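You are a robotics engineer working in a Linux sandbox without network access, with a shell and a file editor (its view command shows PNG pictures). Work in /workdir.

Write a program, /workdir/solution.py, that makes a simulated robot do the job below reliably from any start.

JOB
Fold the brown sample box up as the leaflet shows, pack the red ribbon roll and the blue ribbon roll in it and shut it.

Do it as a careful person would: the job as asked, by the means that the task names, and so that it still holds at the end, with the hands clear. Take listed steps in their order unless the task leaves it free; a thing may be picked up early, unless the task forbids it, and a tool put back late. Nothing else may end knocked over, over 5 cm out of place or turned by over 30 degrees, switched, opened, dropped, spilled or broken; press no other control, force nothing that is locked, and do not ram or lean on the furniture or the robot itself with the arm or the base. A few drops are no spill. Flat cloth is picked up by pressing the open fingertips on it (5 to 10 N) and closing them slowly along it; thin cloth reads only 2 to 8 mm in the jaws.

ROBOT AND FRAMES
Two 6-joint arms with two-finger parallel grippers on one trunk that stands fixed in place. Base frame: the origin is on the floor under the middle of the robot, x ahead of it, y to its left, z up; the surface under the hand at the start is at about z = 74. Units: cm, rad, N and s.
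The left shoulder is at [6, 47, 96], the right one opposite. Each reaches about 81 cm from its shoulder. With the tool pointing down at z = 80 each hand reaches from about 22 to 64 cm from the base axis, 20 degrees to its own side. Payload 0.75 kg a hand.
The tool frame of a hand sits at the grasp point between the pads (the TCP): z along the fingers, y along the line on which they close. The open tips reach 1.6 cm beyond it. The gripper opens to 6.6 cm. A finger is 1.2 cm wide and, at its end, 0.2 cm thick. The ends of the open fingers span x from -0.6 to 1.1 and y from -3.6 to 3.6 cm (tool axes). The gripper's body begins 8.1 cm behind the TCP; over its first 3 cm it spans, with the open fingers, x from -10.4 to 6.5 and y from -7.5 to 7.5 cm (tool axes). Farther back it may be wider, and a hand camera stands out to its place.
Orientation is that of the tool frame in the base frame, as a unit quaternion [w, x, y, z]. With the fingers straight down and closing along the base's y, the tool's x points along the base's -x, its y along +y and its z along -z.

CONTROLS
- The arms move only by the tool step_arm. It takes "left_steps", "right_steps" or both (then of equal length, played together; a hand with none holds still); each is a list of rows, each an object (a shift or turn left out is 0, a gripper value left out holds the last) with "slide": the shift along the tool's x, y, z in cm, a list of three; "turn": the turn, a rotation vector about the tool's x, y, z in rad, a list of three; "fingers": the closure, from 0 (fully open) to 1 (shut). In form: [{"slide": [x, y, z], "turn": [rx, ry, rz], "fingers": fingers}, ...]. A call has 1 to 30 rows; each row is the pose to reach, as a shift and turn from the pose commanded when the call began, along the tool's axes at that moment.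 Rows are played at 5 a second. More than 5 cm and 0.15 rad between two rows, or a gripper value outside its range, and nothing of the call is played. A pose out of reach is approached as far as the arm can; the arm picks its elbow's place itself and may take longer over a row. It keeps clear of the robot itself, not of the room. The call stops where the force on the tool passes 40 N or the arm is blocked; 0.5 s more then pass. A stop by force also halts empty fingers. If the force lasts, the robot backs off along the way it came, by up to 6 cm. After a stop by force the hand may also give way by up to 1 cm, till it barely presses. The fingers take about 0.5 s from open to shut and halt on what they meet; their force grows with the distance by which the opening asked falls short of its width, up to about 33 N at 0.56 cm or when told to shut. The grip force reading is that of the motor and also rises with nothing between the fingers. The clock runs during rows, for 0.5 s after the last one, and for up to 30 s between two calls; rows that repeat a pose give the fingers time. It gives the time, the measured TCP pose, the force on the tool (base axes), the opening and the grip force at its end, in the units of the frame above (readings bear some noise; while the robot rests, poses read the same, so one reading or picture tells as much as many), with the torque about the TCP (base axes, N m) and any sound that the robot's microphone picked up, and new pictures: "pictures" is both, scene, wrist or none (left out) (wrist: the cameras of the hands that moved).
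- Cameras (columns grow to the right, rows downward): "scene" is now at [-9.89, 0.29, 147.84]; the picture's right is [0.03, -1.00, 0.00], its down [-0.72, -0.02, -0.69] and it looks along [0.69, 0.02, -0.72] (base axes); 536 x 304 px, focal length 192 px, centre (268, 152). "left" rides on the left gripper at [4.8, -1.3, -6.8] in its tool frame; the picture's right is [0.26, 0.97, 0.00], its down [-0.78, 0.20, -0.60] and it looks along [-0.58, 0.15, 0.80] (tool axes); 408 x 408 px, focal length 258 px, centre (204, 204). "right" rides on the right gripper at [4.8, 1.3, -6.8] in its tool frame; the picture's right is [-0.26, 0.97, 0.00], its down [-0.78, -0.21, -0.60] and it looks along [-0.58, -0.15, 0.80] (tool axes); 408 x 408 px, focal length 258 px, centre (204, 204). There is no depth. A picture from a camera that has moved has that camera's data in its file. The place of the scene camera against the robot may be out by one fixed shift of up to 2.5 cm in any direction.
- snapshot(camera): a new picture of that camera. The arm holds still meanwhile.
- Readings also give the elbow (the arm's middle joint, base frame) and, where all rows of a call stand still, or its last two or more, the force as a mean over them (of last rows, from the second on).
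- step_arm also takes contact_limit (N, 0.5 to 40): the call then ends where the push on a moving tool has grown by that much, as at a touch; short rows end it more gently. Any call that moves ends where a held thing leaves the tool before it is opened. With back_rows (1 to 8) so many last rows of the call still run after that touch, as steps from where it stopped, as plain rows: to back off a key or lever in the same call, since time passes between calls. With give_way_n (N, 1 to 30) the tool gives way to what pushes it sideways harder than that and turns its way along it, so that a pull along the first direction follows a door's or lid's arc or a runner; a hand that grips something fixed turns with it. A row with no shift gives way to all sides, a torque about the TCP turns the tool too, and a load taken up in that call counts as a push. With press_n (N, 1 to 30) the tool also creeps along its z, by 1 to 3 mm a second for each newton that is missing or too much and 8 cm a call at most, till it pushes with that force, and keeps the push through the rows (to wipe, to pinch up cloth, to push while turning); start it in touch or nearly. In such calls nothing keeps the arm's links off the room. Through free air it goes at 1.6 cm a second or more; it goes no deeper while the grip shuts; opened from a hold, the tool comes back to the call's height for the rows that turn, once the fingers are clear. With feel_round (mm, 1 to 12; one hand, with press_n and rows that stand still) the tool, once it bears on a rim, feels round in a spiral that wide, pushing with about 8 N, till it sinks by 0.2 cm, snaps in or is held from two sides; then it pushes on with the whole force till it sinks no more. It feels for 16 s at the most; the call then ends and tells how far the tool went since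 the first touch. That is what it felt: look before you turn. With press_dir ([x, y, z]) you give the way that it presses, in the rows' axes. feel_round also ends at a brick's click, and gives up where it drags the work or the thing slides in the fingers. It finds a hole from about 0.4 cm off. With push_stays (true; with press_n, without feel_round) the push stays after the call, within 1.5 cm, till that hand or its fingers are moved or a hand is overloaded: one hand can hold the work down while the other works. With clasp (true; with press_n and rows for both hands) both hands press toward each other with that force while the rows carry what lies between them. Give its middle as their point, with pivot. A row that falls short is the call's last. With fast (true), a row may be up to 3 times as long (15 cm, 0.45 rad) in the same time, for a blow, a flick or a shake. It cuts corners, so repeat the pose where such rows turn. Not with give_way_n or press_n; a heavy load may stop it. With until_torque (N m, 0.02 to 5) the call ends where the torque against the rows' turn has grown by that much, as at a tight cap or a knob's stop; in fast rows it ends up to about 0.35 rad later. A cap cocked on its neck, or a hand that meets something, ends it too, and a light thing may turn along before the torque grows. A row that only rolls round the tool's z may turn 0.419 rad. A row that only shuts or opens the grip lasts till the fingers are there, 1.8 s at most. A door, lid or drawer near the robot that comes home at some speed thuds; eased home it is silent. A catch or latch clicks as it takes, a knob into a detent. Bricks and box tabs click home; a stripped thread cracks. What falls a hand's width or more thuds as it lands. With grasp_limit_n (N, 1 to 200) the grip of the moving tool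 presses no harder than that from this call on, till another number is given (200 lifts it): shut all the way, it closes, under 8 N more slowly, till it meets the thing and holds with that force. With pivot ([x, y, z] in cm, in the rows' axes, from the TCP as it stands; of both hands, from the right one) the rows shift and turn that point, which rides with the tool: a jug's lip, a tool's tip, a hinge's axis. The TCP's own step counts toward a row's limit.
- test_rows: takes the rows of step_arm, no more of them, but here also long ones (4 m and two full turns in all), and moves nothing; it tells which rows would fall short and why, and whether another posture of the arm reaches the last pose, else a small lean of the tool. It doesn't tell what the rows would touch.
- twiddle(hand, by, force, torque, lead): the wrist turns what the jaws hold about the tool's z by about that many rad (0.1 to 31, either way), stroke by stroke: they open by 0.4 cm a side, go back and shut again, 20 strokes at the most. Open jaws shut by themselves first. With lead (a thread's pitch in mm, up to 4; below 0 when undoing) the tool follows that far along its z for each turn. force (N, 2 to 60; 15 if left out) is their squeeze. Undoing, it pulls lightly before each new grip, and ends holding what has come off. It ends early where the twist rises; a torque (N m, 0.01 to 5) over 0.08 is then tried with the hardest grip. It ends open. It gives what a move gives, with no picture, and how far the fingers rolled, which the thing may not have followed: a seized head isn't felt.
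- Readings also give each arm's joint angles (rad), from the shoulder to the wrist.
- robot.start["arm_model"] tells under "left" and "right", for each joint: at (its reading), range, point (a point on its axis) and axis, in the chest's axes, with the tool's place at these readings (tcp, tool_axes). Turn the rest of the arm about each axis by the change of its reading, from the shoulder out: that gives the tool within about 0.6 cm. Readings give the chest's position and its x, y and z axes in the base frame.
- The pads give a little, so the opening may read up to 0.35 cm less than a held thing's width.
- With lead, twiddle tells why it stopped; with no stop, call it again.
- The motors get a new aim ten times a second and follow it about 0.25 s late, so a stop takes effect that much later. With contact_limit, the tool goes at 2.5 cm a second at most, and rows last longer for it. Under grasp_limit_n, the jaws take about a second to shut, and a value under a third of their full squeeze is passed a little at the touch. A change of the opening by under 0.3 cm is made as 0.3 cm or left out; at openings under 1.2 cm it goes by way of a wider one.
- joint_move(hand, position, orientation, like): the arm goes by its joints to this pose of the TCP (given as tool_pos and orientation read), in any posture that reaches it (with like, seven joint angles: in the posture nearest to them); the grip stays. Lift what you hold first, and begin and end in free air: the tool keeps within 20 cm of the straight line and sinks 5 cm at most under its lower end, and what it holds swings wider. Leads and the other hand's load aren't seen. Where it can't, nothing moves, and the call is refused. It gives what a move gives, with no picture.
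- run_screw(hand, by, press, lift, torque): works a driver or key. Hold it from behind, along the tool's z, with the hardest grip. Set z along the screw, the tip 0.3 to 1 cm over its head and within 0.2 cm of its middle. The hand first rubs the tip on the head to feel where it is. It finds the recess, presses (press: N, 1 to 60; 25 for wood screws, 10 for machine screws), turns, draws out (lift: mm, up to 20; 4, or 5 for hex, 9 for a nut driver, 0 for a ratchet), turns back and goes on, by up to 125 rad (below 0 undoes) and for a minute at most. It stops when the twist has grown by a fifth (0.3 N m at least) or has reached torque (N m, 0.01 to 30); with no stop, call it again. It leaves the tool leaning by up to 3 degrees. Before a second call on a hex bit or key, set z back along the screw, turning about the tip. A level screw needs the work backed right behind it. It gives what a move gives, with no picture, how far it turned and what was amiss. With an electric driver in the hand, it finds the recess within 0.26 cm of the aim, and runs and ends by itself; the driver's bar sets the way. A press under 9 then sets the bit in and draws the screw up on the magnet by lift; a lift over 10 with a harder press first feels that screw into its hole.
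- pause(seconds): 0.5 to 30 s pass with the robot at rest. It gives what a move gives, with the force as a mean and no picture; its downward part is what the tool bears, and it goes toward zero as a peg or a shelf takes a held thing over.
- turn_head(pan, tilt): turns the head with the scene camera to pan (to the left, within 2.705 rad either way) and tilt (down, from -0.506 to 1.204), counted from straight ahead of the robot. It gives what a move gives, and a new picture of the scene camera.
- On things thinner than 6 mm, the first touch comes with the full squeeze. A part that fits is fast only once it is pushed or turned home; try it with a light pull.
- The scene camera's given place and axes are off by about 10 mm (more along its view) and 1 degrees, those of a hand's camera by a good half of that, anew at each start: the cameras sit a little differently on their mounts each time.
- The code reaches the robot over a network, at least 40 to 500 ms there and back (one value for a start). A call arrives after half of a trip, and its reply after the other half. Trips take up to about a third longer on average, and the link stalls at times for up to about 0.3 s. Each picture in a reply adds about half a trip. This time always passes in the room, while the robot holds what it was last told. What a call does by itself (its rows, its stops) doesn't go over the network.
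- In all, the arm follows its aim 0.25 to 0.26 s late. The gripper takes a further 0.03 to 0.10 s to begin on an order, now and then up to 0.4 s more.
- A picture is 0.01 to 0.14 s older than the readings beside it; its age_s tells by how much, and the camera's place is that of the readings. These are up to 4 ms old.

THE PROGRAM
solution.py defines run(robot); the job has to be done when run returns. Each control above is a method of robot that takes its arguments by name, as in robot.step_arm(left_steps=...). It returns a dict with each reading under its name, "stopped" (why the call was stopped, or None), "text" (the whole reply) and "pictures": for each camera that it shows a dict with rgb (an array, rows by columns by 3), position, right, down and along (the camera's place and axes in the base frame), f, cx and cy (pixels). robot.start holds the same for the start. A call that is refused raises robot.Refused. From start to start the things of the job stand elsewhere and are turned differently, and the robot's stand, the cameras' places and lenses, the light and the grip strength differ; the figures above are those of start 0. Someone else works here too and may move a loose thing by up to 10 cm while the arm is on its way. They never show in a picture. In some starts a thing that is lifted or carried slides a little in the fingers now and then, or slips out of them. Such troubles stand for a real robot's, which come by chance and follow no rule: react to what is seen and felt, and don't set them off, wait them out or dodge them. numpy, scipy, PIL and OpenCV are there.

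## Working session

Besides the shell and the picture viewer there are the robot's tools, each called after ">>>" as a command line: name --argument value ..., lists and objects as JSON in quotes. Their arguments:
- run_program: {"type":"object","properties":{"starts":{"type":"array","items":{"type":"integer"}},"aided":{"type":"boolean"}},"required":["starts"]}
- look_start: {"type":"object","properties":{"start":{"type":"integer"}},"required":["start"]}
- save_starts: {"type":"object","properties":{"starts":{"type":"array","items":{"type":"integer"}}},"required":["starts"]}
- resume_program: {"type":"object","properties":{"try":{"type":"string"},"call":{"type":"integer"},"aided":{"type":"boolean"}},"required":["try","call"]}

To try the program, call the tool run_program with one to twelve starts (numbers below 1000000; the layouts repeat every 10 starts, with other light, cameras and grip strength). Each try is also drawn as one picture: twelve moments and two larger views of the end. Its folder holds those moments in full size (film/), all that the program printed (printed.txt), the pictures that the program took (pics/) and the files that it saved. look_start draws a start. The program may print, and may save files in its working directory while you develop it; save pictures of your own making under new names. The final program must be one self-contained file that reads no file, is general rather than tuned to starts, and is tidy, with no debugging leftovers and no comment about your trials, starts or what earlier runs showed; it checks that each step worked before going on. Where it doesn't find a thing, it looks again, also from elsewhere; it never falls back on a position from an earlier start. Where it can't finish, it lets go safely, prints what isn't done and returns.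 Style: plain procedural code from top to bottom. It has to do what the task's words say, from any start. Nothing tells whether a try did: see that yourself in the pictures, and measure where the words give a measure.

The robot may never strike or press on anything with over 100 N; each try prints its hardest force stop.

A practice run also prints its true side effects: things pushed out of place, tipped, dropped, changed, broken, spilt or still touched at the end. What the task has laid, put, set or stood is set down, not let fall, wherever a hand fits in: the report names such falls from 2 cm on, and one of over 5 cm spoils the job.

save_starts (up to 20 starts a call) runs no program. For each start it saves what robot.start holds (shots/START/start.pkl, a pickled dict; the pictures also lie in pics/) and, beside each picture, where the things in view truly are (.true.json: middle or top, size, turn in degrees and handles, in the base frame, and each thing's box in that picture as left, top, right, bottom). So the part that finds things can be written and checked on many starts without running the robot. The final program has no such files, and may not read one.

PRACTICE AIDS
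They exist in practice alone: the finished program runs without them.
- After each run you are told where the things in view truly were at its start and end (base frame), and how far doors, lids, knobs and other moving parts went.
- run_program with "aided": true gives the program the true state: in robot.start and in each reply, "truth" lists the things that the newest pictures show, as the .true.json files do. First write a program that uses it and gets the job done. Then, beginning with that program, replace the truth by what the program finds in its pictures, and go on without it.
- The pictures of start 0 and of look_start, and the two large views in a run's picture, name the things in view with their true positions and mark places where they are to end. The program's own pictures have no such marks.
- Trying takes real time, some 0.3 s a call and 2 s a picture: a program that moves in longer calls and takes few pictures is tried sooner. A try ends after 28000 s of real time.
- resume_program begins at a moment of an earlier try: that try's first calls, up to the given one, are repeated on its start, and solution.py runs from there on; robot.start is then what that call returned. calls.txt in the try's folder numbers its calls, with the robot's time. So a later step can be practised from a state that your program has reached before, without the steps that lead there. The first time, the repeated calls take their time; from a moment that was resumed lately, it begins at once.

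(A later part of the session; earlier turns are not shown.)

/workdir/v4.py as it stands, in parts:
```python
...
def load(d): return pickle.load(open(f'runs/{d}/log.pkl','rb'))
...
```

```bash
cd /workdir && cat lid.py pack.py hook.py x1.py off.py mk.sh; sed -n '/^def test/,$p' runs/063_start1/solution.py
```

```text
# ---------------------------------------------------------------- back wall and lid

LID = 'back wall', 'lid', 'lid flap', 'left lid wing', 'right lid wing'


def lid_spot(name, state, x, y, z=CARD / 2):
    """A point of the lid or its flap, given on the flat blank, at these angles of back wall, lid and flap."""
    R, p = panel_frames(S.place, {**S.angles, **dict(zip(LID, state))})[name]
    return p + R @ vec(x, y, z), R


def plan_tray_hold(h):
    """Shut fingers on the floor of the finished tray, leaning out over its front wall."""
    obstacles, choices = work_balls(), []
    for point in (at(0, y, CARD) for y in (-1.5, 0)):
        for lean in (15, 22, 29, 36):
            for swing_by in (-50, -25, 0, 25, 50):
                for turn in (0, 90, 180, 270):
                    R = about(UP, swing_by) @ about(way(1, 0), lean) @ frame(-UP, about(UP, turn) @ way(0, 1))
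                    score = min(comfort(h, [(point, R)], 0, obstacles), 1.5)
                    if score > 0:
                        balls = arm_balls(h, solve(h, point, R), 0)
                        score = min(score, 2 * ball_gap(balls[balls[:, 3] > 1.2], obstacles))
                        crease = (balls[:, :3] - at(0, 8.15, 5))
                        ahead, above = crease @ way(0, -1), crease[:, 2]
                        far = np.hypot(ahead, above)
                        slope = np.degrees(np.arctan2(above, ahead) + np.arcsin(np.minimum(balls[:, 3] / far, 1)))
                        free = 164 - slope[far < 18 + balls[:, 3]].max()
                        choices.append(SimpleNamespace(score=min(score, 1) + min(free, 130) / 20, ease=score, h=h, point=point, R=R,
                                                       balls=balls, free=free, info=(lean, swing_by, turn, round(free))))
    return best_of(choices)


def plan_raise(hold, last_flap=35):
    """Take the flap by its faces and lead it up till the back wall stands."""
    h, obstacles, choices = OTHER[hold.h], work_balls(LID), []
    totals = np.linspace(S.angles['back wall'] + S.angles['lid'], 72, 7)
    flaps = np.linspace(S.angles['lid flap'], last_flap, 7)
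    for x in (-2, 0, 2):
        for tilt in (-30, -15, 0, 15, 30):
            for flip in (1, -1):
                poses = []
                for total, flap in zip(totals, flaps):
                    point, panel = lid_spot('lid flap', (total, 0, flap), x, 30.3)
                    poses.append((point, about(panel[:, 2], tilt) @ frame(-panel[:, 1], flip * panel[:, 2])))
                score = min(comfort(h, poses, 2, obstacles, hold.balls), 1.5) - (tilt / 60) ** 2 - abs(x) / 10
                choices.append(SimpleNamespace(score=score, h=h, poses=poses, info=(x, tilt, flip)))
    return best_of(choices)


def plan_close(h, other):
    """One open finger pushes the lid over and slides down it, till the other stands behind the back wall."""
    obstacles, choices = work_balls(LID), []
    now = vec(S.angles['back wall'], S.angles['lid'])
    upright = vec(90, min(now[1] + 14, 58))
    states = [now - (4, 6), *np.linspace(now, upright, 5)[1:], *np.linspace(upright, (90, 64), 4)[1:]]
    for tilt in (-30, -15, 0, 15, 30):
        for flip in (1, -1):
            R, poses = about(way(0, 1), tilt) @ about(way(-1, 0), 35) @ frame(-UP, way(0, flip)), []
            for state in states:
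                if sum(state) < 80:
                    finger = lid_spot('lid', state, 0, 28.3, -.2)[0] - 2.5 * way(0, .2, 1)
                else:
                    finger = lid_spot('lid', state, 0, 13.05 + np.interp(sum(state), (95, 150), (12.7, 5.2)), -.15)[0]
                poses.append((finger + flip * R[:, 1] * FULL_GAP / 2, R))
            score = min(comfort(h, poses, FULL_GAP, obstacles, other), 1.5)
            choices.append(SimpleNamespace(score=score - (tilt / 60) ** 2, h=h, poses=poses, states=states, info=(tilt, flip)))
    return best_of(choices)


def plan_tuck(h):
    """Open fingers stand before the front wall; later they push the flap in and take it down behind that wall."""
    now = [S.angles[name] for name in LID[:3]]
    states = [(*now[:2], now[2] - 12), (89, 68, 90), (87, 71, 112), (87, 75, 112), (87, 79, 108)]
    obstacles, choices = work_balls(LID), []
    for lean in (32, 40, 48):
        for flip in (1, -1):
            R = about(way(1, 0), lean) @ frame(-UP, way(flip, 0))
            edge = .49 * R[:, 0] * np.sign(R[2, 0])
            poses = [(lid_spot('lid flap', state, 0, 31.3, -.05)[0] - edge, R) for state in states]
            stop = at(0, -8.35, 4.3) - edge, R
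            score = min(comfort(h, [stop] + poses[1:], 5, obstacles), 1.5) - abs(lean - 40) / 40 - .3 * (R[2, 0] < 0)
            choices.append(SimpleNamespace(score=score, h=h, poses=poses, stop=stop, info=(lean, flip)))
    return best_of(choices)


# ---------------------------------------------------------------- the rolls

def plan_pack(colour, berth):
    """One hand that reaches both the roll and its berth at the same lean."""
    roll, choices = vec(*S.rolls[colour], TABLE + .55), []
    others = np.array([(*p, TABLE + 1, 2.9) for c, p in S.rolls.items() if c != colour] + [(0, 0, 0, 0)])
    obstacles = work_balls()

    def grip(h, point, heading, lean):
        across = about(UP, heading) @ way(0, 1)
        R = about(across, lean) @ frame(-UP, across)
        tip = point + (.49 * abs(np.sin(np.radians(lean)))) * UP + .4 * R[:, 2] / -R[2, 2] * (1, 1, 0)
        score = min(comfort(h, [(tip, R), (tip + 8 * UP, R)], FULL_GAP, obstacles), 1.5)
        if score > 0:
            balls = arm_balls(h, solve(h, tip, R), FULL_GAP)
            score = min(score, ball_gap(balls, others) + .6, ball_gap(balls, obstacles[obstacles[:, 3] < 1]) + .6)
        return SimpleNamespace(score=score, pose=(tip, R), heading=heading)

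    for h in HANDS:
        for lean in (0, -12, 12, -24, 24):
            pick = best_of([grip(h, roll, heading, lean) for heading in range(0, 360, 30)])
            put = best_of([grip(h, berth + (CARD + .7) * UP, heading, lean) for heading in range(0, 360, 15)])
            choices.append(SimpleNamespace(score=min(pick.score, put.score) - abs(lean) / 50, h=h, pick=pick.pose,
                                           put=put.pose, info=(h, lean, pick.heading, put.heading)))
    return best_of(choices)


def pack(colour, berth):
    plan = plan_pack(colour, berth)
    h = plan.h
    print('pack', colour, '%.1f' % plan.score, plan.info)
    park(OTHER[h])
    approach(h, *plan.pick, FULL_GAP, stop=2.5)
    strive(h, plan.pick[0] + 2.5 * UP, plan.pick[1], FULL_GAP, 2, 1)
    strive(h, *plan.pick, FULL_GAP, 1, 1)
    nudge(h, gaps=0, hold=4, grasp_limit_n=25)
    print('  gap', gap(h))
    follow(h, [(plan.pick[0] + 7.5 * UP, plan.pick[1])], 1.5)
    goto(h, plan.put[0] + 7 * UP, plan.put[1])
    follow(h, [(plan.put[0] + 1.5 * UP, plan.put[1])], 1.5)
    strive(h, *plan.put, 0, 2, 1)
    print('  gap', gap(h), inbox(tips(h)[0]))
    nudge(h, gaps=FULL_GAP, hold=2)
    follow(h, [(plan.put[0] + 9 * UP, plan.put[1])], 1.5)
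    S.rolls[colour] = berth[:2]
    return h


# ================================================================ dev hook
import pickle
np.set_printoptions(precision=2, suppress=True, linewidth=170)
MODEL={'left': {'at': [0.52255, -0.24312, 0.0, 1.9628, 0.00017, 1.4392, 0.51924], 'range': [[-3.05433, 3.05433], [-1.81514, 1.22173], [0.0, 0.0], [0.03491, 3.10669], [-3.05433, 3.05433], [-1.8326, 2.19911], [-3.05433, 3.05433]], 'point': [[6.0, 47.0, -4.8], [6.0, 47.0, 0.0], [6.0, 47.0, 0.0], [4.75, 47.72, 30.55], [21.89, 37.85, 27.59], [30.46, 32.91, 26.1], [30.3, 33.0, 15.63]], 'axis': [[0.0, 0.0, -1.0], [0.4992, 0.8665, 0.0], [0.0, 0.0, 0.0], [0.4992, 0.8665, 0.0], [-0.8569, 0.4936, 0.1483], [0.4991, 0.8665, -0.0002], [0.015, -0.0084, 0.9999]], 'slides': [False, False, False, False, False, False, False], 'tcp': [30.17, 33.08, 6.13], 'tool_axes': [[-0.9999, 0.0025, 0.0142], [0.0026, 1.0, 0.0084], [-0.0142, 0.0084, -0.9999]]}, 'right': {'at': [-0.36739, 0.10577, 0.0, 1.87797, -0.00052, 1.18525, -0.36477], 'range': [[-3.05433, 3.05433], [-1.81514, 1.22173], [0.0, 0.0], [0.03491, 3.10669], [-3.05433, 3.05433], [-1.8326, 2.19911], [-3.05433, 3.05433]], 'point': [[6.0, -47.0, -4.81], [6.0, -47.0, 0.0], [6.0, -47.0, 0.0], [14.48, -50.26, 29.2], [31.58, -56.84, 21.18], [40.13, -60.13, 17.16], [39.86, -60.04, 6.69]], 'axis': [[0.0, 0.0, 1.0], [0.3591, 0.9333, 0.0], [0.0, 0.0, 0.0], [0.3591, 0.9333, 0.0], [0.8548, -0.329, -0.4013], [0.3589, 0.9334, -0.0005], [-0.0258, 0.0094, -0.9996]], 'slides': [False, False, False, False, False, False, False], 'tcp': [39.62, -59.95, -2.8], 'tool_axes': [[-0.9997, 0.0031, 0.025], [0.0033, 1.0, 0.0093], [-0.025, 0.0094, -0.9996]]}}
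LOG=[]; S.verbose=0
SHORT={'left side':'LS','right side':'RS','left front ear':'LFE','right front ear':'RFE','left back ear':'LBE','right back ear':'RBE','front wall':'FW','wall top':'WT','inner wall':'IW','back wall':'BW','lid':'LID','left lid wing':'LW','right lid wing':'RW','lid flap':'FL'}
_call=call
def call(name,**k):
    r=_call(name,**k); LOG.append((name,k,{},r))
    if r.get('stopped'): print('STOP',len(LOG)-1,name,r['stopped'])
    for key in r:
        if 'out of reach' in key: print('REACH',len(LOG)-1,key)
    for l in r.get('text','').split('\n'):
        if re.search('click|sound|thud|heard',l): print('SOUND',len(LOG)-1,l)
    return r
def truth(*cams):
    return {t['name'].replace('brown sample box','').strip():t for cam in cams or ['scene'] for t in call('snapshot',camera=cam).get('truth',[])}
def tr(tag='',*cams,use=True):
    T=truth(*cams); b=T.get('',{})
    if use:
        if b: S.place=vec(*b['centre'][:2],np.radians(b['yaw']))
        S.angles.update({n:T[n]['now'] for n in SHORT if n in T})
    print(tag,len(LOG)-1,'box',b.get('centre'),b.get('yaw'),b.get('tilt'),' '.join(f"{SHORT[n]}={T[n]['now']:.0f}" for n in SHORT if n in T and abs(T[n]['now'])>.5),'|',*[SHORT[n] for n in SHORT if n not in T and abs(S.angles[n])>.5])
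    return T
def inbox(p): return rz(S.place[2]).T@(p-at(0,0))
def rept(h,tag=''):
    p,R=tips(h); c,Rc=S.arm[h].pose; B=rz(S.place[2])
    print(tag,h[0],'tip',inbox(p),'err',B.T@(p-c),np.degrees(B.T@rotvec(R@Rc.T)).round(1),'F',(B.T@vec(*S.now[h+'_force'])).round(0),'gap',gap(h))
def begin(robot):
    S.robot,S.now=robot,robot.start; LOG.append(('start',{},{},robot.start))
    S.now.setdefault('chest position',[0,0,96])
    S.arm={h:read_arm(robot.start.get('arm_model',MODEL)[h]) for h in HANDS}
    S.errors=np.zeros(30); S.known=np.eye(30); S.white={c:vec(150,150,150) for c in CAMERAS}; S.place=vec(42,0,np.pi)
    S.angles={n:0. for n in PANELS if n!='floor'}; S.rolls={}
    for h in HANDS:
        take_stock(h); S.arm[h].gap=gap(h)
def run(robot):
    begin(robot)
    try: test()
    finally: pickle.dump(LOG,open('log.pkl','wb'))
def look(h):
    old=dict(S.angles); T=truth(h,'scene'); b=T.get('',{})
    if b: S.place=vec(*b['centre'][:2],np.radians(b['yaw']))
    S.angles.update({n:T[n]['now'] for n in SHORT if n in T})
    print('  look',len(LOG)-1,S.place[:2].round(1),round(np.degrees(S.place[2])),*[f"{SHORT[n]}={S.angles[n]:.0f}" for n in SHORT if abs(S.angles[n]-old[n])>1.2])
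def has_room(place,step):
    p=place+step
    return 32<p[0]<48 and -22<p[1]<8
def brief(h,names,*cams):
    T=truth(h,*cams); p,R=tips(h); L={v:k for k,v in SHORT.items()}
    print(len(LOG)-1,inbox(p).round(1),'g%.1f'%gap(h),(rz(S.place[2]).T@vec(*S.now[h+'_force'])).round(0),'t',T.get('',{}).get('tilt'),*['%s=%.0f'%(n,T[L[n]]['now']) for n in names.split() if L[n] in T])
def test():
    shot=call('turn_head',pan=0,tilt=.88)['pictures']['scene']
    v=digest('scene',shot)
    accept(search(v,box_state(),range(0,360,10)))
    S.rolls={c:find_roll(v,c)[0] for c in COLOURS if find_roll(v,c)}
    mark_area()
    for h in HANDS: park(h)
    print(calibrate(7),S.debug)
    print(S.place[:2],np.degrees(S.place[2])); e=S.errors
    for h in HANDS: x=e[CAMERAS[h]]; print(h,np.degrees(x[:3]),x[3:6],np.degrees(x[6:]))
    print(np.degrees(e[:3]),e[3:6])
    v=picture('scene'); print([find_roll(v,c) for c in COLOURS])
    call('turn_head',pan=0,tilt=.6)
# offline planner checks
import sys,pickle
exec(open('solution.py').read().split('def test():')[0])
def setup(place,angles={},rolls={}):
    S.now={'chest position':[0,0,96]}
    S.arm={h:read_arm(MODEL[h]) for h in HANDS}
    S.angles={n:0. for n in PANELS if n!='floor'}; S.rolls=rolls
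    L={v:k for k,v in SHORT.items()}
    S.angles.update({L[k]:v for k,v in angles.items()}); S.place=vec(place[0],place[1],np.radians(place[2])); S.elbow_room=np.full(CHART,50.); S.footing=np.full(CHART,50.); S.fixed=set()
def why(h,poses,opening,obstacles,other=None):
    for pose in poses:
        q=solve(h,*pose)
        if q is None: print('  none'); continue
        b=arm_balls(h,q,opening)
        print('  q',q.round(2),'ease %.1f room %.1f obst %.1f other %.1f'%(10*ease(h,q),room_gap(b),ball_gap(b[b[:,3]>1.85],obstacles),9 if other is None else ball_gap(b,other)-1))
#!/bin/sh
cat lib.py motion.py box.py see.py look.py steps.py front.py lid.py pack.py hook.py $1 > solution.py && python -c "import ast;ast.parse(open('solution.py').read())"
def test():
    tr('start','left','right','scene')
    S.angles.update({'front wall':90,'inner wall':91,'wall top':88,'right front ear':90,'left front ear':90,'right back ear':82})
    S.rolls={'a':(35.3,30),'b':(47.2,32.2)}
    carry(vec(41,-3,np.pi)); look('left'); look('right')
    hold=plan_tray_hold('left'); r=plan_raise(hold,48); h=r.h; H=hold.h
    hold_down(hold)
    tip,R=r.poses[0]
    goto(h,tip-9*R[:,2],R); follow(h,[(tip-4*R[:,2],R),(tip,R)],1.5,gaps=3)
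    nudge(h,gaps=0,hold=4,grasp_limit_n=200)
    follow(h,r.poses[1:],1.5,hold=2); brief(h,N,'scene')
    point,panel=lid_spot('lid flap',(30,10,65),r.info[0],30.3)
    R=about(panel[:,2],r.info[1])@frame(-panel[:,1],r.info[2]*panel[:,2])
    follow(h,[(point,R)],1.5)
    nudge(h,gaps=FULL_GAP,hold=2)
    follow(h,[(point-7*R[:,2],R)],1.5)
    look(h)
    c=plan_close(h,hold.balls); print(c.score,c.info)
    tip,R=c.poses[0]
    goto(h,tip+way(0,3,9),R); follow(h,[(tip+way(0,3,0),R),(tip,R)],1.5,gaps=FULL_GAP)
    for pose,state in zip(c.poses[1:5],c.states[1:]):
        strive(h,*pose,FULL_GAP,1,1.5); print(state.round(),end=': '); brief(h,N,'scene')
    tip,R=tips(h); follow(h,[(tip+way(0,5,2),R),(tip+way(0,14,1),R)],1.5)
    let_up(H); look(H)
    for colour,x in (('a',-3.3),('b',3.3)):
        look(pack(colour,at(x,-1)))
    print([ (t['name'],inbox(vec(*t['centre'])).round(1)) for t in call('snapshot',camera=H)['truth'] if 'roll' in t['name']])
    t=plan_tuck(H); c=plan_close(h,arm_balls(H,solve(H,*t.stop),5)); print(t.score,t.info,c.score,c.info)
    tip,R=t.stop
    goto(H,tip+way(0,-3,9),R); follow(H,[(tip+way(0,-2,0),R),(tip,R)],1.5,gaps=5)
    tip,R=c.poses[0]
    goto(h,tip+way(0,5,7),R); follow(h,[(tip+way(0,3,0),R),(tip,R)],1.5,gaps=FULL_GAP)
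    for pose,state in zip(c.poses[1:],c.states[1:]):
        strive(h,*pose,FULL_GAP,1,1.5); print(state.round(),end=': '); brief(h,N,'scene',H)
    follow(H,[(tips(H)[0]+way(0,-3,0),R:=t.stop[1])],1.5); tr('free','left','right','scene')
    t=plan_tuck(H); tip,R=t.poses[0]
    follow(H,[(tip+way(0,-2,0),R)],1.5)
    for pose in t.poses:
        strive(H,*pose,5,3,2.5); print(inbox(pose[0]).round(1),end=' '); brief(H,N,'scene',h)
    tip,R=S.arm[h].pose
    nudge(h,swing(h,tips(h)[0]+way(0,2.7,-1.9),way(1,0),15,3),hold=1); brief(h,N,'scene',H)
    tip,R=tips(H); follow(H,[(tip+way(0,-3,1),R)],.6); brief(h,N,'scene',H)
    tip2,R2=tips(h); follow(h,[(tip2+way(0,2,3),R2),(tip2+way(0,6,8),R2)],1)
    follow(H,[(tip+way(0,-6,8),R)]); call('pause',seconds=10)
    tr('end','left','right','scene')
```

View /workdir/start0/pics/000_scene.png

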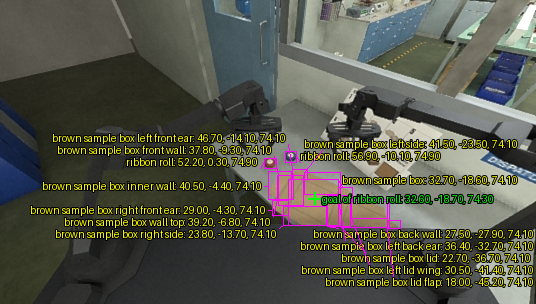

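```bash
cd /workdir && cat v1.py v4.py v6.py v7.py v8.py lg.py vw.py; ls runs | tail -30; ls runs/066_start1; ls v | head -50
```

```text
from off import *
import json,glob,time
def vsetup():
    S.errors=np.zeros(30); S.known=np.eye(30); S.white={c:vec(150,150,150) for c in CAMERAS}
def draw(view,state,sc=1,crop=False):
    im=np.clip(view.rgb[...,::-1]*150,0,255).astype(np.uint8).copy()
    im[...,1][view.card==0]//=2
    im=cv2.resize(im,None,fx=sc,fy=sc,interpolation=cv2.INTER_CUBIC)
    e=visible_edges(view,stacked_frames(state))
    for uv,o in zip((e.uv+.5)*sc,e.outer): cv2.circle(im,(int(uv[0]),int(uv[1])),1,(0,0,255) if o else (255,255,0),-1)
    if crop:
        c=((project(view,vec(*state[:2],TABLE)+rz(state[2])@vec(0,7,3)))*sc).astype(int); w,h=int(90*sc),int(55*sc)
        im=np.pad(im,((h,h),(w,w),(0,0)))[c[1]:c[1]+2*h,c[0]:c[0]+2*w]
    return im
if __name__=='__main__':
  from mont import mont
  ims=[]
  for s in range(20):
    st=pickle.load(open(f'shots/{s}/start.pkl','rb'))
    T=[t for f in glob.glob(f'shots/{s}/pics/*.true.json') for t in json.load(open(f))['things']]
    b=[t for t in T if t['name']=='brown sample box'][0]
    setup((42,0,0)); S.now=st; vsetup(); t0=time.time()
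    v=digest('scene',st['pictures']['scene'])
    x=search(v,box_state(),range(0,360,10))
    y,m=refine([v],x,np.r_[2,2,.1,np.zeros(14)],(2,1,.5))
    print(s,(x[:2]-b['centre'][:2]).round(1),(y[:2]-b['centre'][:2]).round(1),round((np.degrees(y[2])-b['yaw']+180)%360-180,1),S.debug,'%.1fs'%(time.time()-t0))
    ims.append(draw(v,y,2,True))
  mont(ims,'v/a.png',4,1)
from v1 import *
from mont import mont
def load(d): return pickle.load(open(f'runs/{d}/log.pkl','rb'))
if __name__=='__main__':
    ims=[]
    for d in ('067_start1','067_start10'):
        L=load(d)
        for h in HANDS:
            P=[r['pictures'][h]['rgb'] for n,k,_,r in L if n=='snapshot' and h in r['pictures']]
            ims+=[np.max(P,0)[...,::-1].copy(),P[-1][...,::-1].copy()] if d[-1]=='1' else [np.max(P,0)[...,::-1].copy()]
    mont(ims,'v/a.png',3,1)
from v1 import *
from mont import mont
def survey_start(s):
    st=pickle.load(open(f'shots/{s}/start.pkl','rb'))
    T=[t for f in glob.glob(f'shots/{s}/pics/*.true.json') for t in json.load(open(f))['things']]
    b=[t for t in T if t['name']=='brown sample box'][0]
    setup((*b['centre'][:2],b['yaw'])); S.now=st; vsetup()
    v=digest('scene',st['pictures']['scene']); x=box_state()
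    refine([v],x,np.r_[.001,.001,.0001,np.zeros(14)],(2,1,.5,.5),True,[align(v,x)[1]])
    S.rolls={c:find_roll(v,c)[0] for c in COLOURS}
    chart_table([v]); return v,st
if __name__=='__main__':
  ims=[]
  for s in range(20):
    v,st=survey_start(s)
    x,y=np.mgrid[:CHART[0],:CHART[1]]
    im=sample(st['pictures']['scene']['rgb'][...,::-1].copy(),project(v,np.dstack([x,y-70,0*x+74])))
    im[S.elbow_room==0,1]=255; im[S.footing<0,2]=200
    im=cv2.resize(im[::-1,::-1],None,fx=2,fy=2); cv2.putText(im,str(s),(3,14),0,.5,(0,255,255),1); ims.append(im)
  mont(ims,'v/a.png',5,1)
from v5 import *
replay('067_start1'); E0=S.errors.copy(); off=S.place-vec(45.9,3.9,np.radians(-178))
L2={v:k for k,v in SHORT.items()}
def groups(d):
    L=load(d); G=[]; cur=None
    for i,(n,k,_,r) in enumerate(L):
        if n=='snapshot':
            if cur is None: cur=[]; G.append((i,now,cur))
            cur.append(r)
        else:
            cur=None
            if 't' in r: now=r
    return G
rng=np.random.default_rng(0)
def test(d,init,fixed=(),only=None,cams=('scene','left','right'),show=False):
    ang={n:0. for n in HINGES}; ang.update({L2[k]:v for k,v in init.items()}); S.fixed={L2[k] for k in fixed}; ims=[]
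    for i,now,rs in groups(d):
        T={t['name'].replace('brown sample box','').strip():t for r in rs for t in r.get('truth',[])}
        if '' not in T: continue
        old=dict(ang); ang.update({n:T[n]['now'] for n in SHORT if n in T})
        if only and i not in only: continue
        S.now=now; true=np.r_[T['']['centre'][:2],np.radians(T['']['yaw'])]+off
        views=[digest(c,r['pictures'][c]) for c in cams for r in rs if c in r['pictures']]
        S.place=true+rng.normal(size=3)*(.7,.7,.04); S.angles=dict(old); t0=time.time()
        st=track(views,{n:ang[n]+rng.normal()*6 for n in HINGES if abs(ang[n]-old[n])>8})
        print(i,len(views),(st[:2]-true[:2]).round(1),'%.1f'%np.degrees(st[2]-true[2]),' '.join('%s=%.0f(%+.0f)'%(SHORT[n],ang[n],st[3+k]-ang[n]) for k,n in enumerate(HINGES) if abs(st[3+k]-ang[n])>4 ),np.round(coverage(views,st),2),'%.1fs'%(time.time()-t0))
        ims.append(draw(views[0],st,2,True))
    mont(ims[:16],'v/a.png',4,1)
if __name__=='__main__':
    test('047_start1',dict(LS=84,RS=89,RFE=-25,RBE=-25,IW=32,LFE=-9,LBE=-9),cams=('scene',))
from v7 import *
F=('LS','RS','FW','WT','IW','LFE','RFE')
base=dict(LS=90,RS=90,FW=90,WT=88,IW=91,LFE=90,RFE=90,LBE=82,RBE=82,LW=94,RW=98,FL=98)
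test('063_start1',base,F,cams=('scene',))
test('062_start1',dict(base,BW=45,LID=46,FL=52),F,cams=('scene',))
test('062_start1',dict(base,BW=45,LID=46,FL=52),F)
import sys,glob
from off import *
def load(n): return pickle.load(open([d for d in sorted(glob.glob('runs/*')) if d.split('/')[-1].startswith('%03d'%n)][0]+'/log.pkl','rb'))
if __name__=='__main__':
    n,h,a,b=int(sys.argv[1]),{'l':'left','r':'right'}[sys.argv[2]],int(sys.argv[3]),int(sys.argv[4])
    L=load(n); setup((0,0,0))
    S.arm['left'].offset=np.radians([0.09,0.5,-1.1,-0.65,2.07,0.04]); S.arm['right'].offset=np.radians([1.,-0.64,0.74,-1.52,-1.13,0.02])
    for i,(name,k,_,r) in enumerate(L[:b+1]):
        for t in r.get('truth',[]):
            if t['name']=='brown sample box' and i<=a: S.place=vec(*t['centre'][:2],np.radians(t['yaw']))
        if i>=a and 't' in r and name!='snapshot':
            S.now=r; p,R=tips(h); B=rz(S.place[2]); g=gap(h)
            print(i,name[:5],len(k.get(h+'_steps',[])),'p%s'%round(k.get('press_n',0)),inbox(p+R[:,1]*g/2).round(1),inbox(p-R[:,1]*g/2).round(1),'z',np.degrees(np.arcsin((B.T@R[:,2])[:2])).round(0),'g%.1f'%g,'G%.0f'%r[h+'_grip_force'],'F',(B.T@vec(*r[h+'_force'])).round(0),'STOP' if r.get('stopped') else '')
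import sys,glob,cv2,numpy as np
from mont import mont
# vw.py run cols scale crop(x0,y0,x1,y1 or -) ids...
d=[x for x in sorted(glob.glob('/workdir/runs/*')) if x.split('/')[-1].startswith('%03d'%int(sys.argv[1]))][0]
cols=int(sys.argv[2]); sc=float(sys.argv[3]); crop=None if sys.argv[4]=='-' else [int(v) for v in sys.argv[4].split(',')]
fs=sorted(glob.glob(d+'/pics/*.png'),key=lambda f:int(f.split('/')[-1].split('_')[0]))
if len(sys.argv)==5: print([f.split('/')[-1][:-4] for f in fs]); sys.exit()
ims=[]
for i in sys.argv[5:]:
    for f in fs:
        if int(f.split('/')[-1].split('_')[0])==int(i):
            im=cv2.imread(f)
            if crop: im=im[crop[1]:crop[3],crop[0]:crop[2]]
            im=cv2.resize(im,None,fx=sc,fy=sc,interpolation=cv2.INTER_CUBIC); cv2.putText(im,i,(3,14),0,.5,(0,255,255),1); ims.append(im)
mont(ims,'v/a.png',cols,1)
040_start1
041_start1
042_start1
043_start1
044_start1
045_start1
046_start1
047_start1
048_start1
049_start1
050_start1
051_start1
052_start1
053_start1
054_start1
055_start1
056_start1
057_start1
058_start1
059_start1
060_start1
061_start1
062_start1
063_start1
064_start1
065_start1
066_start1
067_start1
067_start10
067_start7
calls.txt
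film
film.png
log.pkl
pics
printed.txt
solution.py
a.png
b.png
m.png
m2.png
```

```bash
cd /workdir && for r in 047 066 058; do echo "== $r"; sed -n '/^def test/,$p' runs/${r}_start1/solution.py; done; echo; head -c 2500 runs/066_start1/printed.txt; tail -3 runs/066_start1/calls.txt; python - <<'E'
import pickle
L=pickle.load(open('runs/066_start1/log.pkl','rb'))
for i,(n,k,_,r) in enumerate(L):
    if 'click' in r.get('text',''): print(i,[ (a,b) for a,b in r.items() if 'click' in str(b) and a!='text'])
print(len(L),L[0][3]['t'],L[-1][3].get('t'))
E
```

```text
== 047
def test():
    S.angles.update({'left side':84,'right side':89,'right front ear':-25,'right back ear':-25,'inner wall':32,'left front ear':-9,'left back ear':-9})
    S.rolls={1:vec(35.3,30),2:vec(47.2,32.2)}
    tr('start','right','scene')
    hold=SimpleNamespace(h='left',balls=arm_balls('left',joints('left'),0)); h='right'
    for side in SIDES:
        S.verbose=side>0
        q=plan_ear(hold,side,1); print(q.info); push_along(q,4,2,ALL); look(h)
    park(h); let_up(hold.h)
    p=plan_end(-1); hold=p.hold; h=OTHER[hold.h]
    print('%.1f'%p.score,hold.h,hold.info)
    park(h); hold_down(hold); look(hold.h)
    for side in SIDES:
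        q=plan_ear(hold,side,-1); print(q.info); push_along(q,4,2,ALL); look(h)
    for side in SIDES:
        if S.angles[SIDES[side]+' side']<81:
            q=plan_side(hold,side,-1,95); print(q.info); push_along(q,0,2,ALL); look(h)
    if min(S.angles['left front ear'],S.angles['right front ear'])<60: return
    fold_front(plan_front(hold))
    let_up(hold.h); look(h)
== 066
def test():
    S.rolls={1:vec(35.3,30),2:vec(47.2,32.2)}
    tr('start','left','right','scene')
    hold=SimpleNamespace(h='right',balls=arm_balls('right',joints('right'),0)); h='left'
    p=plan_break(hold); print(p.score,p.info)
    break_front(p); look(h)
    p=plan_front(hold); print(p.score,p.info)
    roll_over(p); let_up(hold.h); latch(p.seat)
    call('pause',seconds=5)
    tr('end','left','right','scene')
== 058
def test():
    tr('start','left','right','scene')
    tip,R=tips('right'); follow('right',[(tip+7*UP,R)])
    S.rolls={'a':(35.3,30),'b':(47.2,32.2)}
    for name in ('left lid wing','right lid wing','lid flap'):
        for k in range(5):
            if S.angles[name]>=94: break
            look(stroke(name,168))
    for h in HANDS: park(h)
    tr('end','left','right','scene')

start 3 box [38.7, -2.4, 74.1] -179.0 0 LS=84 RS=90 RBE=82 IW=32 |
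1.5 (0, -1)
9 [ -0.1 -14.8   3.9] g0.2 [-1.  2. -8.] t 0 FW=17 WT=4 IW=35 LS=84 RS=89
13 [  0.1 -13.6   5.9] g0.2 [ -1.   1. -10.] t 0 FW=39 WT=1 IW=25 LS=84 RS=86
17 [  0.2 -11.5   7.5] g0.2 [ 6. -9. -3.] t 0 FW=62 WT=-2 IW=17 LS=83 RS=84
20 [ 0.1 -9.1  8.1] g0.2 [  7. -10.  -2.] t 0 FW=84 WT=-3 IW=3 LS=82 RS=84
  look 25 [38.6 -2.2] -178 LS=82 RS=84 LFE=82 RFE=80 FW=42 WT=1 IW=24
1.4242859418723397 (-10, -1, 1.5, np.float64(1.4), (3, 28, -4, 0, 67, 180))
STOP 40 step_arm stopped in row 2 (left hand): the held thing left the tool; the commanded pose is now the measured one
42 [-0.2 -7.7  2.3] g1.4 [-4.  5.  0.] t 0 FW=90 WT=52 IW=121 LS=88 RS=88
STOP 44 step_arm stopped in row 4 (left hand): the held thing left the tool; the commanded pose is now the measured one
STOP 56 step_arm stopped in row 5 (left hand): the held thing left the tool; the commanded pose is now the measured one
59 [-4.3 -9.   5.9] g0.0 [-0.  0.  2.] t 0 FW=88 WT=81 IW=81 LS=89 RS=89
67 [ 2.4 -7.2  3.3] g0.9 [-1.  2.  2.] t 1 FW=90 WT=69 IW=109 LS=89 RS=89
SOUND 71 heard: click, click
76 [-4.3 -8.5  5.8] g0.0 [ 0. -1. 29.] t 2 FW=90 WT=81 IW=100 LS=89 RS=89
81 [ 2.5 -7.1  3.3] g3.0 [ 2. -3.  1.] t 0 FW=90 WT=94 IW=86 LS=90 RS=90
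88 [ 2.5 -7.2  3.2] g3.0 [ 1. -2.  0.] t 0 FW=89 WT=93 IW=87 LS=90 RS=90
end 93 box [38.9, -3.2, 74.2] -174.0 0 LS=90 RS=90 LBE=81 FW=89 WT=93 IW=87 | LFE RFE RBE
569 875.1 s snapshot
570 875.4 s snapshot
571 875.7 s snapshot
71 [('heard', 'click, click')]
94 759.6 None
```

```bash
cd /workdir && head -c 3000 runs/063_start1/printed.txt; echo ======; sed -n '/^def test/,$p' runs/062_start1/solution.py; head -c 1800 runs/062_start1/printed.txt
```

```text
start 3 box [44.7, -2.8, 74.2] -177.0 0 LS=89 RS=89 LBE=80 WT=88 LW=94 RW=98 FL=98 |
carry left 1.5
  look 11 [41.3 -2.7] -178
  look 13 [41.3 -2.7] -178
25 [ 0.  13.6 20.7] g0.2 [10. 11. -5.] t 0 BW=51 LID=30 LW=94 RW=98 FL=39
  look 30 [41.7 -3.5] -178 LBE=81 WT=85 IW=94 BW=18 LID=15 FL=68
0.1317539219411783 (-15, -1)
[36. 18.]: 35 [ 0.5 23.8 10.9] g6.5 [ 0.  0. -5.] t 0 BW=28 LID=27 LW=94 RW=98 FL=69
[54. 22.]: 38 [ 0.5 17.4 14.4] g6.5 [-0.  1. -5.] t 0 BW=46 LID=31 LW=94 RW=98 FL=69
[72. 26.]: 41 [ 0.3 11.4 15.1] g6.5 [7. 5. 0.] t 0 BW=62 LID=38 LW=94 RW=98 FL=69
[90. 29.]: 44 [ 0.3  6.7 11.7] g6.5 [8. 7. 3.] t 0 BW=84 LID=38 LW=94 RW=98 FL=69
  look 50 [41.3 -3. ] -177 LBE=85 BW=43 LID=19
pack a 0.8 ('left', -12, 0, 150)
  gap 5.45
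  gap 5.45 [-3.39 -1.01  1.1 ]
  look 64 [41.3 -3. ] -178 LBE=84 BW=34 LID=16
pack b 1.3 ('left', 0, 0, 345)
  gap 5.4
  gap 5.4 [ 3.6  -0.82  0.95]
  look 77 [41.3 -3. ] -178 RBE=84
[('ribbon roll', array([-3.3, -1.2,  1.2])), ('ribbon roll', array([ 3.5, -1. ,  1.2]))]
1.5 (40, 1) 1.5 (0, -1)
[48. 20.]: 86 [ 0.  19.9 13.4] g6.5 [ 1.  1. -5.] t 0 BW=48 LID=20 LW=94 RW=98 FL=69
[62. 23.]: 90 [-0.2 14.7 15.1] g6.5 [ 7.  3. -1.] t 0 BW=62 LID=23 LW=94 RW=98 FL=69
[76. 27.]: 94 [-0.1  9.8 14.2] g6.5 [ 7.  5. -0.] t 0 BW=76 LID=28 LW=94 RW=98 FL=69
[90. 30.]: 98 [-0.2  6.4 11.3] g6.6 [7. 6. 3.] t 0 BW=89 LID=33 LW=94 RW=98 FL=70
[90. 42.]: 102 [-0.2  6.   9.2] g6.6 [3. 2. 3.] t 0 BW=90 LID=42 LW=94 RW=98 FL=70
[90. 53.]: 106 [-0.   6.   7.2] g6.6 [-1. -2.  4.] t 0 BW=90 LID=55 RW=98 FL=70
[90. 64.]: 110 [-0.   6.3  5.8] g6.6 [-1. -1.  5.] t 0 BW=90 LID=65 RW=98 FL=70
free 114 box [41.3, -3.1, 74.1] -177.0 0 RS=89 FW=89 WT=85 IW=94 BW=90 LID=66 RW=98 FL=70 | LS LFE RFE LBE RBE LW
[ 0.  -8.8  9.4] 119 [ 0.  -9.   9.3] g5.0 [ 5. -5.  1.] t 0 BW=90 LID=66 RW=98 FL=70
[ 0.  -7.5  8. ] 123 [-0.2 -7.6  8. ] g5.0 [ 5. -5.  4.] t 0 BW=90 LID=67 RW=98 FL=92
[-0.  -6.3  7.4] 127 [-0.3 -6.6  7.3] g5.0 [ 6. -7.  2.] t 0 BW=90 LID=68 RW=98 FL=113
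[ 0.  -6.5  6.4] 131 [ 0.  -6.6  6.3] g5.0 [-2.  1.  2.] t 0 BW=90 LID=68 RW=98 FL=109
[-0.  -6.8  5.4] 135 [ 0.1 -6.6  5.5] g5.0 [-0. -0.  6.] t 0 BW=89 LID=69 RW=98 FL=103
139 [-0.4  6.3  5.1] g6.6 [6. 6. 6.] t 0 BW=87 LID=85 RW=98 FL=123
143 [-0.2  6.1  4.9] g6.6 [2. 2. 3.] t 0 BW=87 LID=87 RW=97 FL=91
end 149 box [41.3, -2.4, 74.1] -175.0 0 LS=89 RS=89 FW=89 WT=85 IW=94 BW=52 LID=51 RW=97 FL=88 | LFE RFE LBE RBE LW
======
def test():
    tr('start','left','right','scene')
    S.angles.update({'front wall':90,'inner wall':91,'wall top':88,'right front ear':90,'left front ear':90,'right back ear':82})
    h,H='right','left'
    t=plan_tuck(H); c=plan_close(h,arm_balls(H,solve(H,*t.stop),5)); print(t.score,t.info,c.score,c.info)
    tip,R=t.stop
    goto(H,tip+way(0,-3,9),R); follow(H,[(tip+way(0,-2,0),R),(tip,R)],1.5,gaps=5)
    tip,R=c.poses[0]
    follow(h,[(tip+way(0,2,0),R),(tip,R)],1.5,gaps=FULL_GAP)
    for pose,state in zip(c.poses[1:],c.states[1:]):
        strive(h,*pose,FULL_GAP,1,1.5); print(state.round(),end=': '); brief(h,N,'scene',H)
    tr('shut','left','right','scene')
    t=plan_tuck(H); tip,R=t.poses[0]
    follow(H,[(tips(H)[0]+way(0,-2.5,0),R),(tip+way(0,-2,0),R)],1.5); tr('free','left','right','scene')
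    for pose in t.poses:
        strive(H,*pose,5,3,2.5); print(inbox(pose[0]).round(1),end=' '); brief(H,N,'scene',h)
    tip,R=S.arm[h].pose
    strive(h,tip+way(0,0,-1),R,FULL_GAP,2,2.5); brief(h,N,'scene',H)
    tip,R=tips(H); follow(H,[(tip+way(0,-3,1),R)],.6); brief(H,N,'scene',h)
    tr('end','left','right','scene')
start 3 box [41.3, -0.1, 74.1] -176.0 0 LS=89 RS=89 LBE=86 RBE=86 FW=89 WT=87 IW=92 BW=51 LID=46 LW=94 RW=97 FL=69 |
1.5 (40, 1) 1.5 (0, -1)
[61. 49.]: 10 [-0.6  9.9 13.9] g6.5 [6. 5. 1.] t 0 BW=60 LID=50 LW=94 RW=97 FL=69
[70. 52.]: 14 [-0.4  7.8 11.2] g6.5 [6. 4. 2.] t 0 BW=65 LID=59 LW=94 RW=97 FL=69
[80. 55.]: 18 [-1.6  6.9 10.9] g6.6 [ 9. 13. 19.] t 0 BW=68 LID=58 LW=93 RW=97 FL=69
[90. 58.]: 22 [-1.8  5.9 10.6] g6.6 [11. 15. 31.] t 0 BW=72 LID=58 LW=91 RW=96 FL=69
[90. 60.]: 26 [-1.9  5.8  9.9] g6.6 [ 8. 10. 29.] t 0 BW=75 LID=58 LW=95 RW=102 FL=69
[90. 62.]: 30 [-2.1  6.2  8.8] g6.6 [-1.  3. 20.] t 0 BW=77 LID=58 RW=102 FL=69
[90. 64.]: 34 [-1.9  6.1  8.2] g6.6 [-7. -0. 16.] t 0 BW=80 LID=59 RW=101 FL=69
shut 37 box [42.5, 0.7, 74.1] -174.0 0 LS=92 RS=92 FW=90 WT=87 IW=92 BW=81 LID=60 RW=101 FL=69 | LFE RFE LBE RBE LW
free 41 box [41.4, 0.6, 74.1] -175.0 0 RS=92 FW=89 WT=87 BW=84 LID=71 RW=98 FL=69 | LS LFE RFE LBE RBE IW LW
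[-1.  -6.2 13.6] 45 [-1.1 -6.4 13.4] g5.0 [ 5. -5.  1.] t 0 BW=85 LID=71 LW=95 RW=98 FL=69
[-1.  -7.5  8. ] 49 [-1.  -7.6  7.9] g5.0 [-1.  0.  3.] t 0 BW=86 LID=78 RW=98 FL=69
[-1.  -6.3  7.4] 53 [-1.3 -6.5  7.3] g5.0 [ 4. -6.  2.] t 0 BW=85 LID=75 RW=98 FL=94
[-1.  -6.5  6.4] 57 [-1.  -6.8  6.2] g5.0 [-1. -1.  3.] t 0 BW=85 LID=75 RW=98 FL=95
[-1.  -6.8  5.4] 61 [-1.  -6.7  5.7] g5.0 [ 1. -1.  8.] t 0 BW=85 LID=75 RW=98 FL=93
66 [0.2 6.5 5.3] g6.6 [ 7. 10. 29.] t 0 BW=90 LID=70 RW=98 FL=99
70 [-1.  -9.7  6.6] g5.0 [-4.  5. -4.] t 0 BW=90 LID=92 RW=97 FL=90
end 73 box None None None LS=92 RS=92 FW=89 WT=86 IW=93 BW=90 LID=92 RW=97 | LFE RFE LBE RBE LW FL
```

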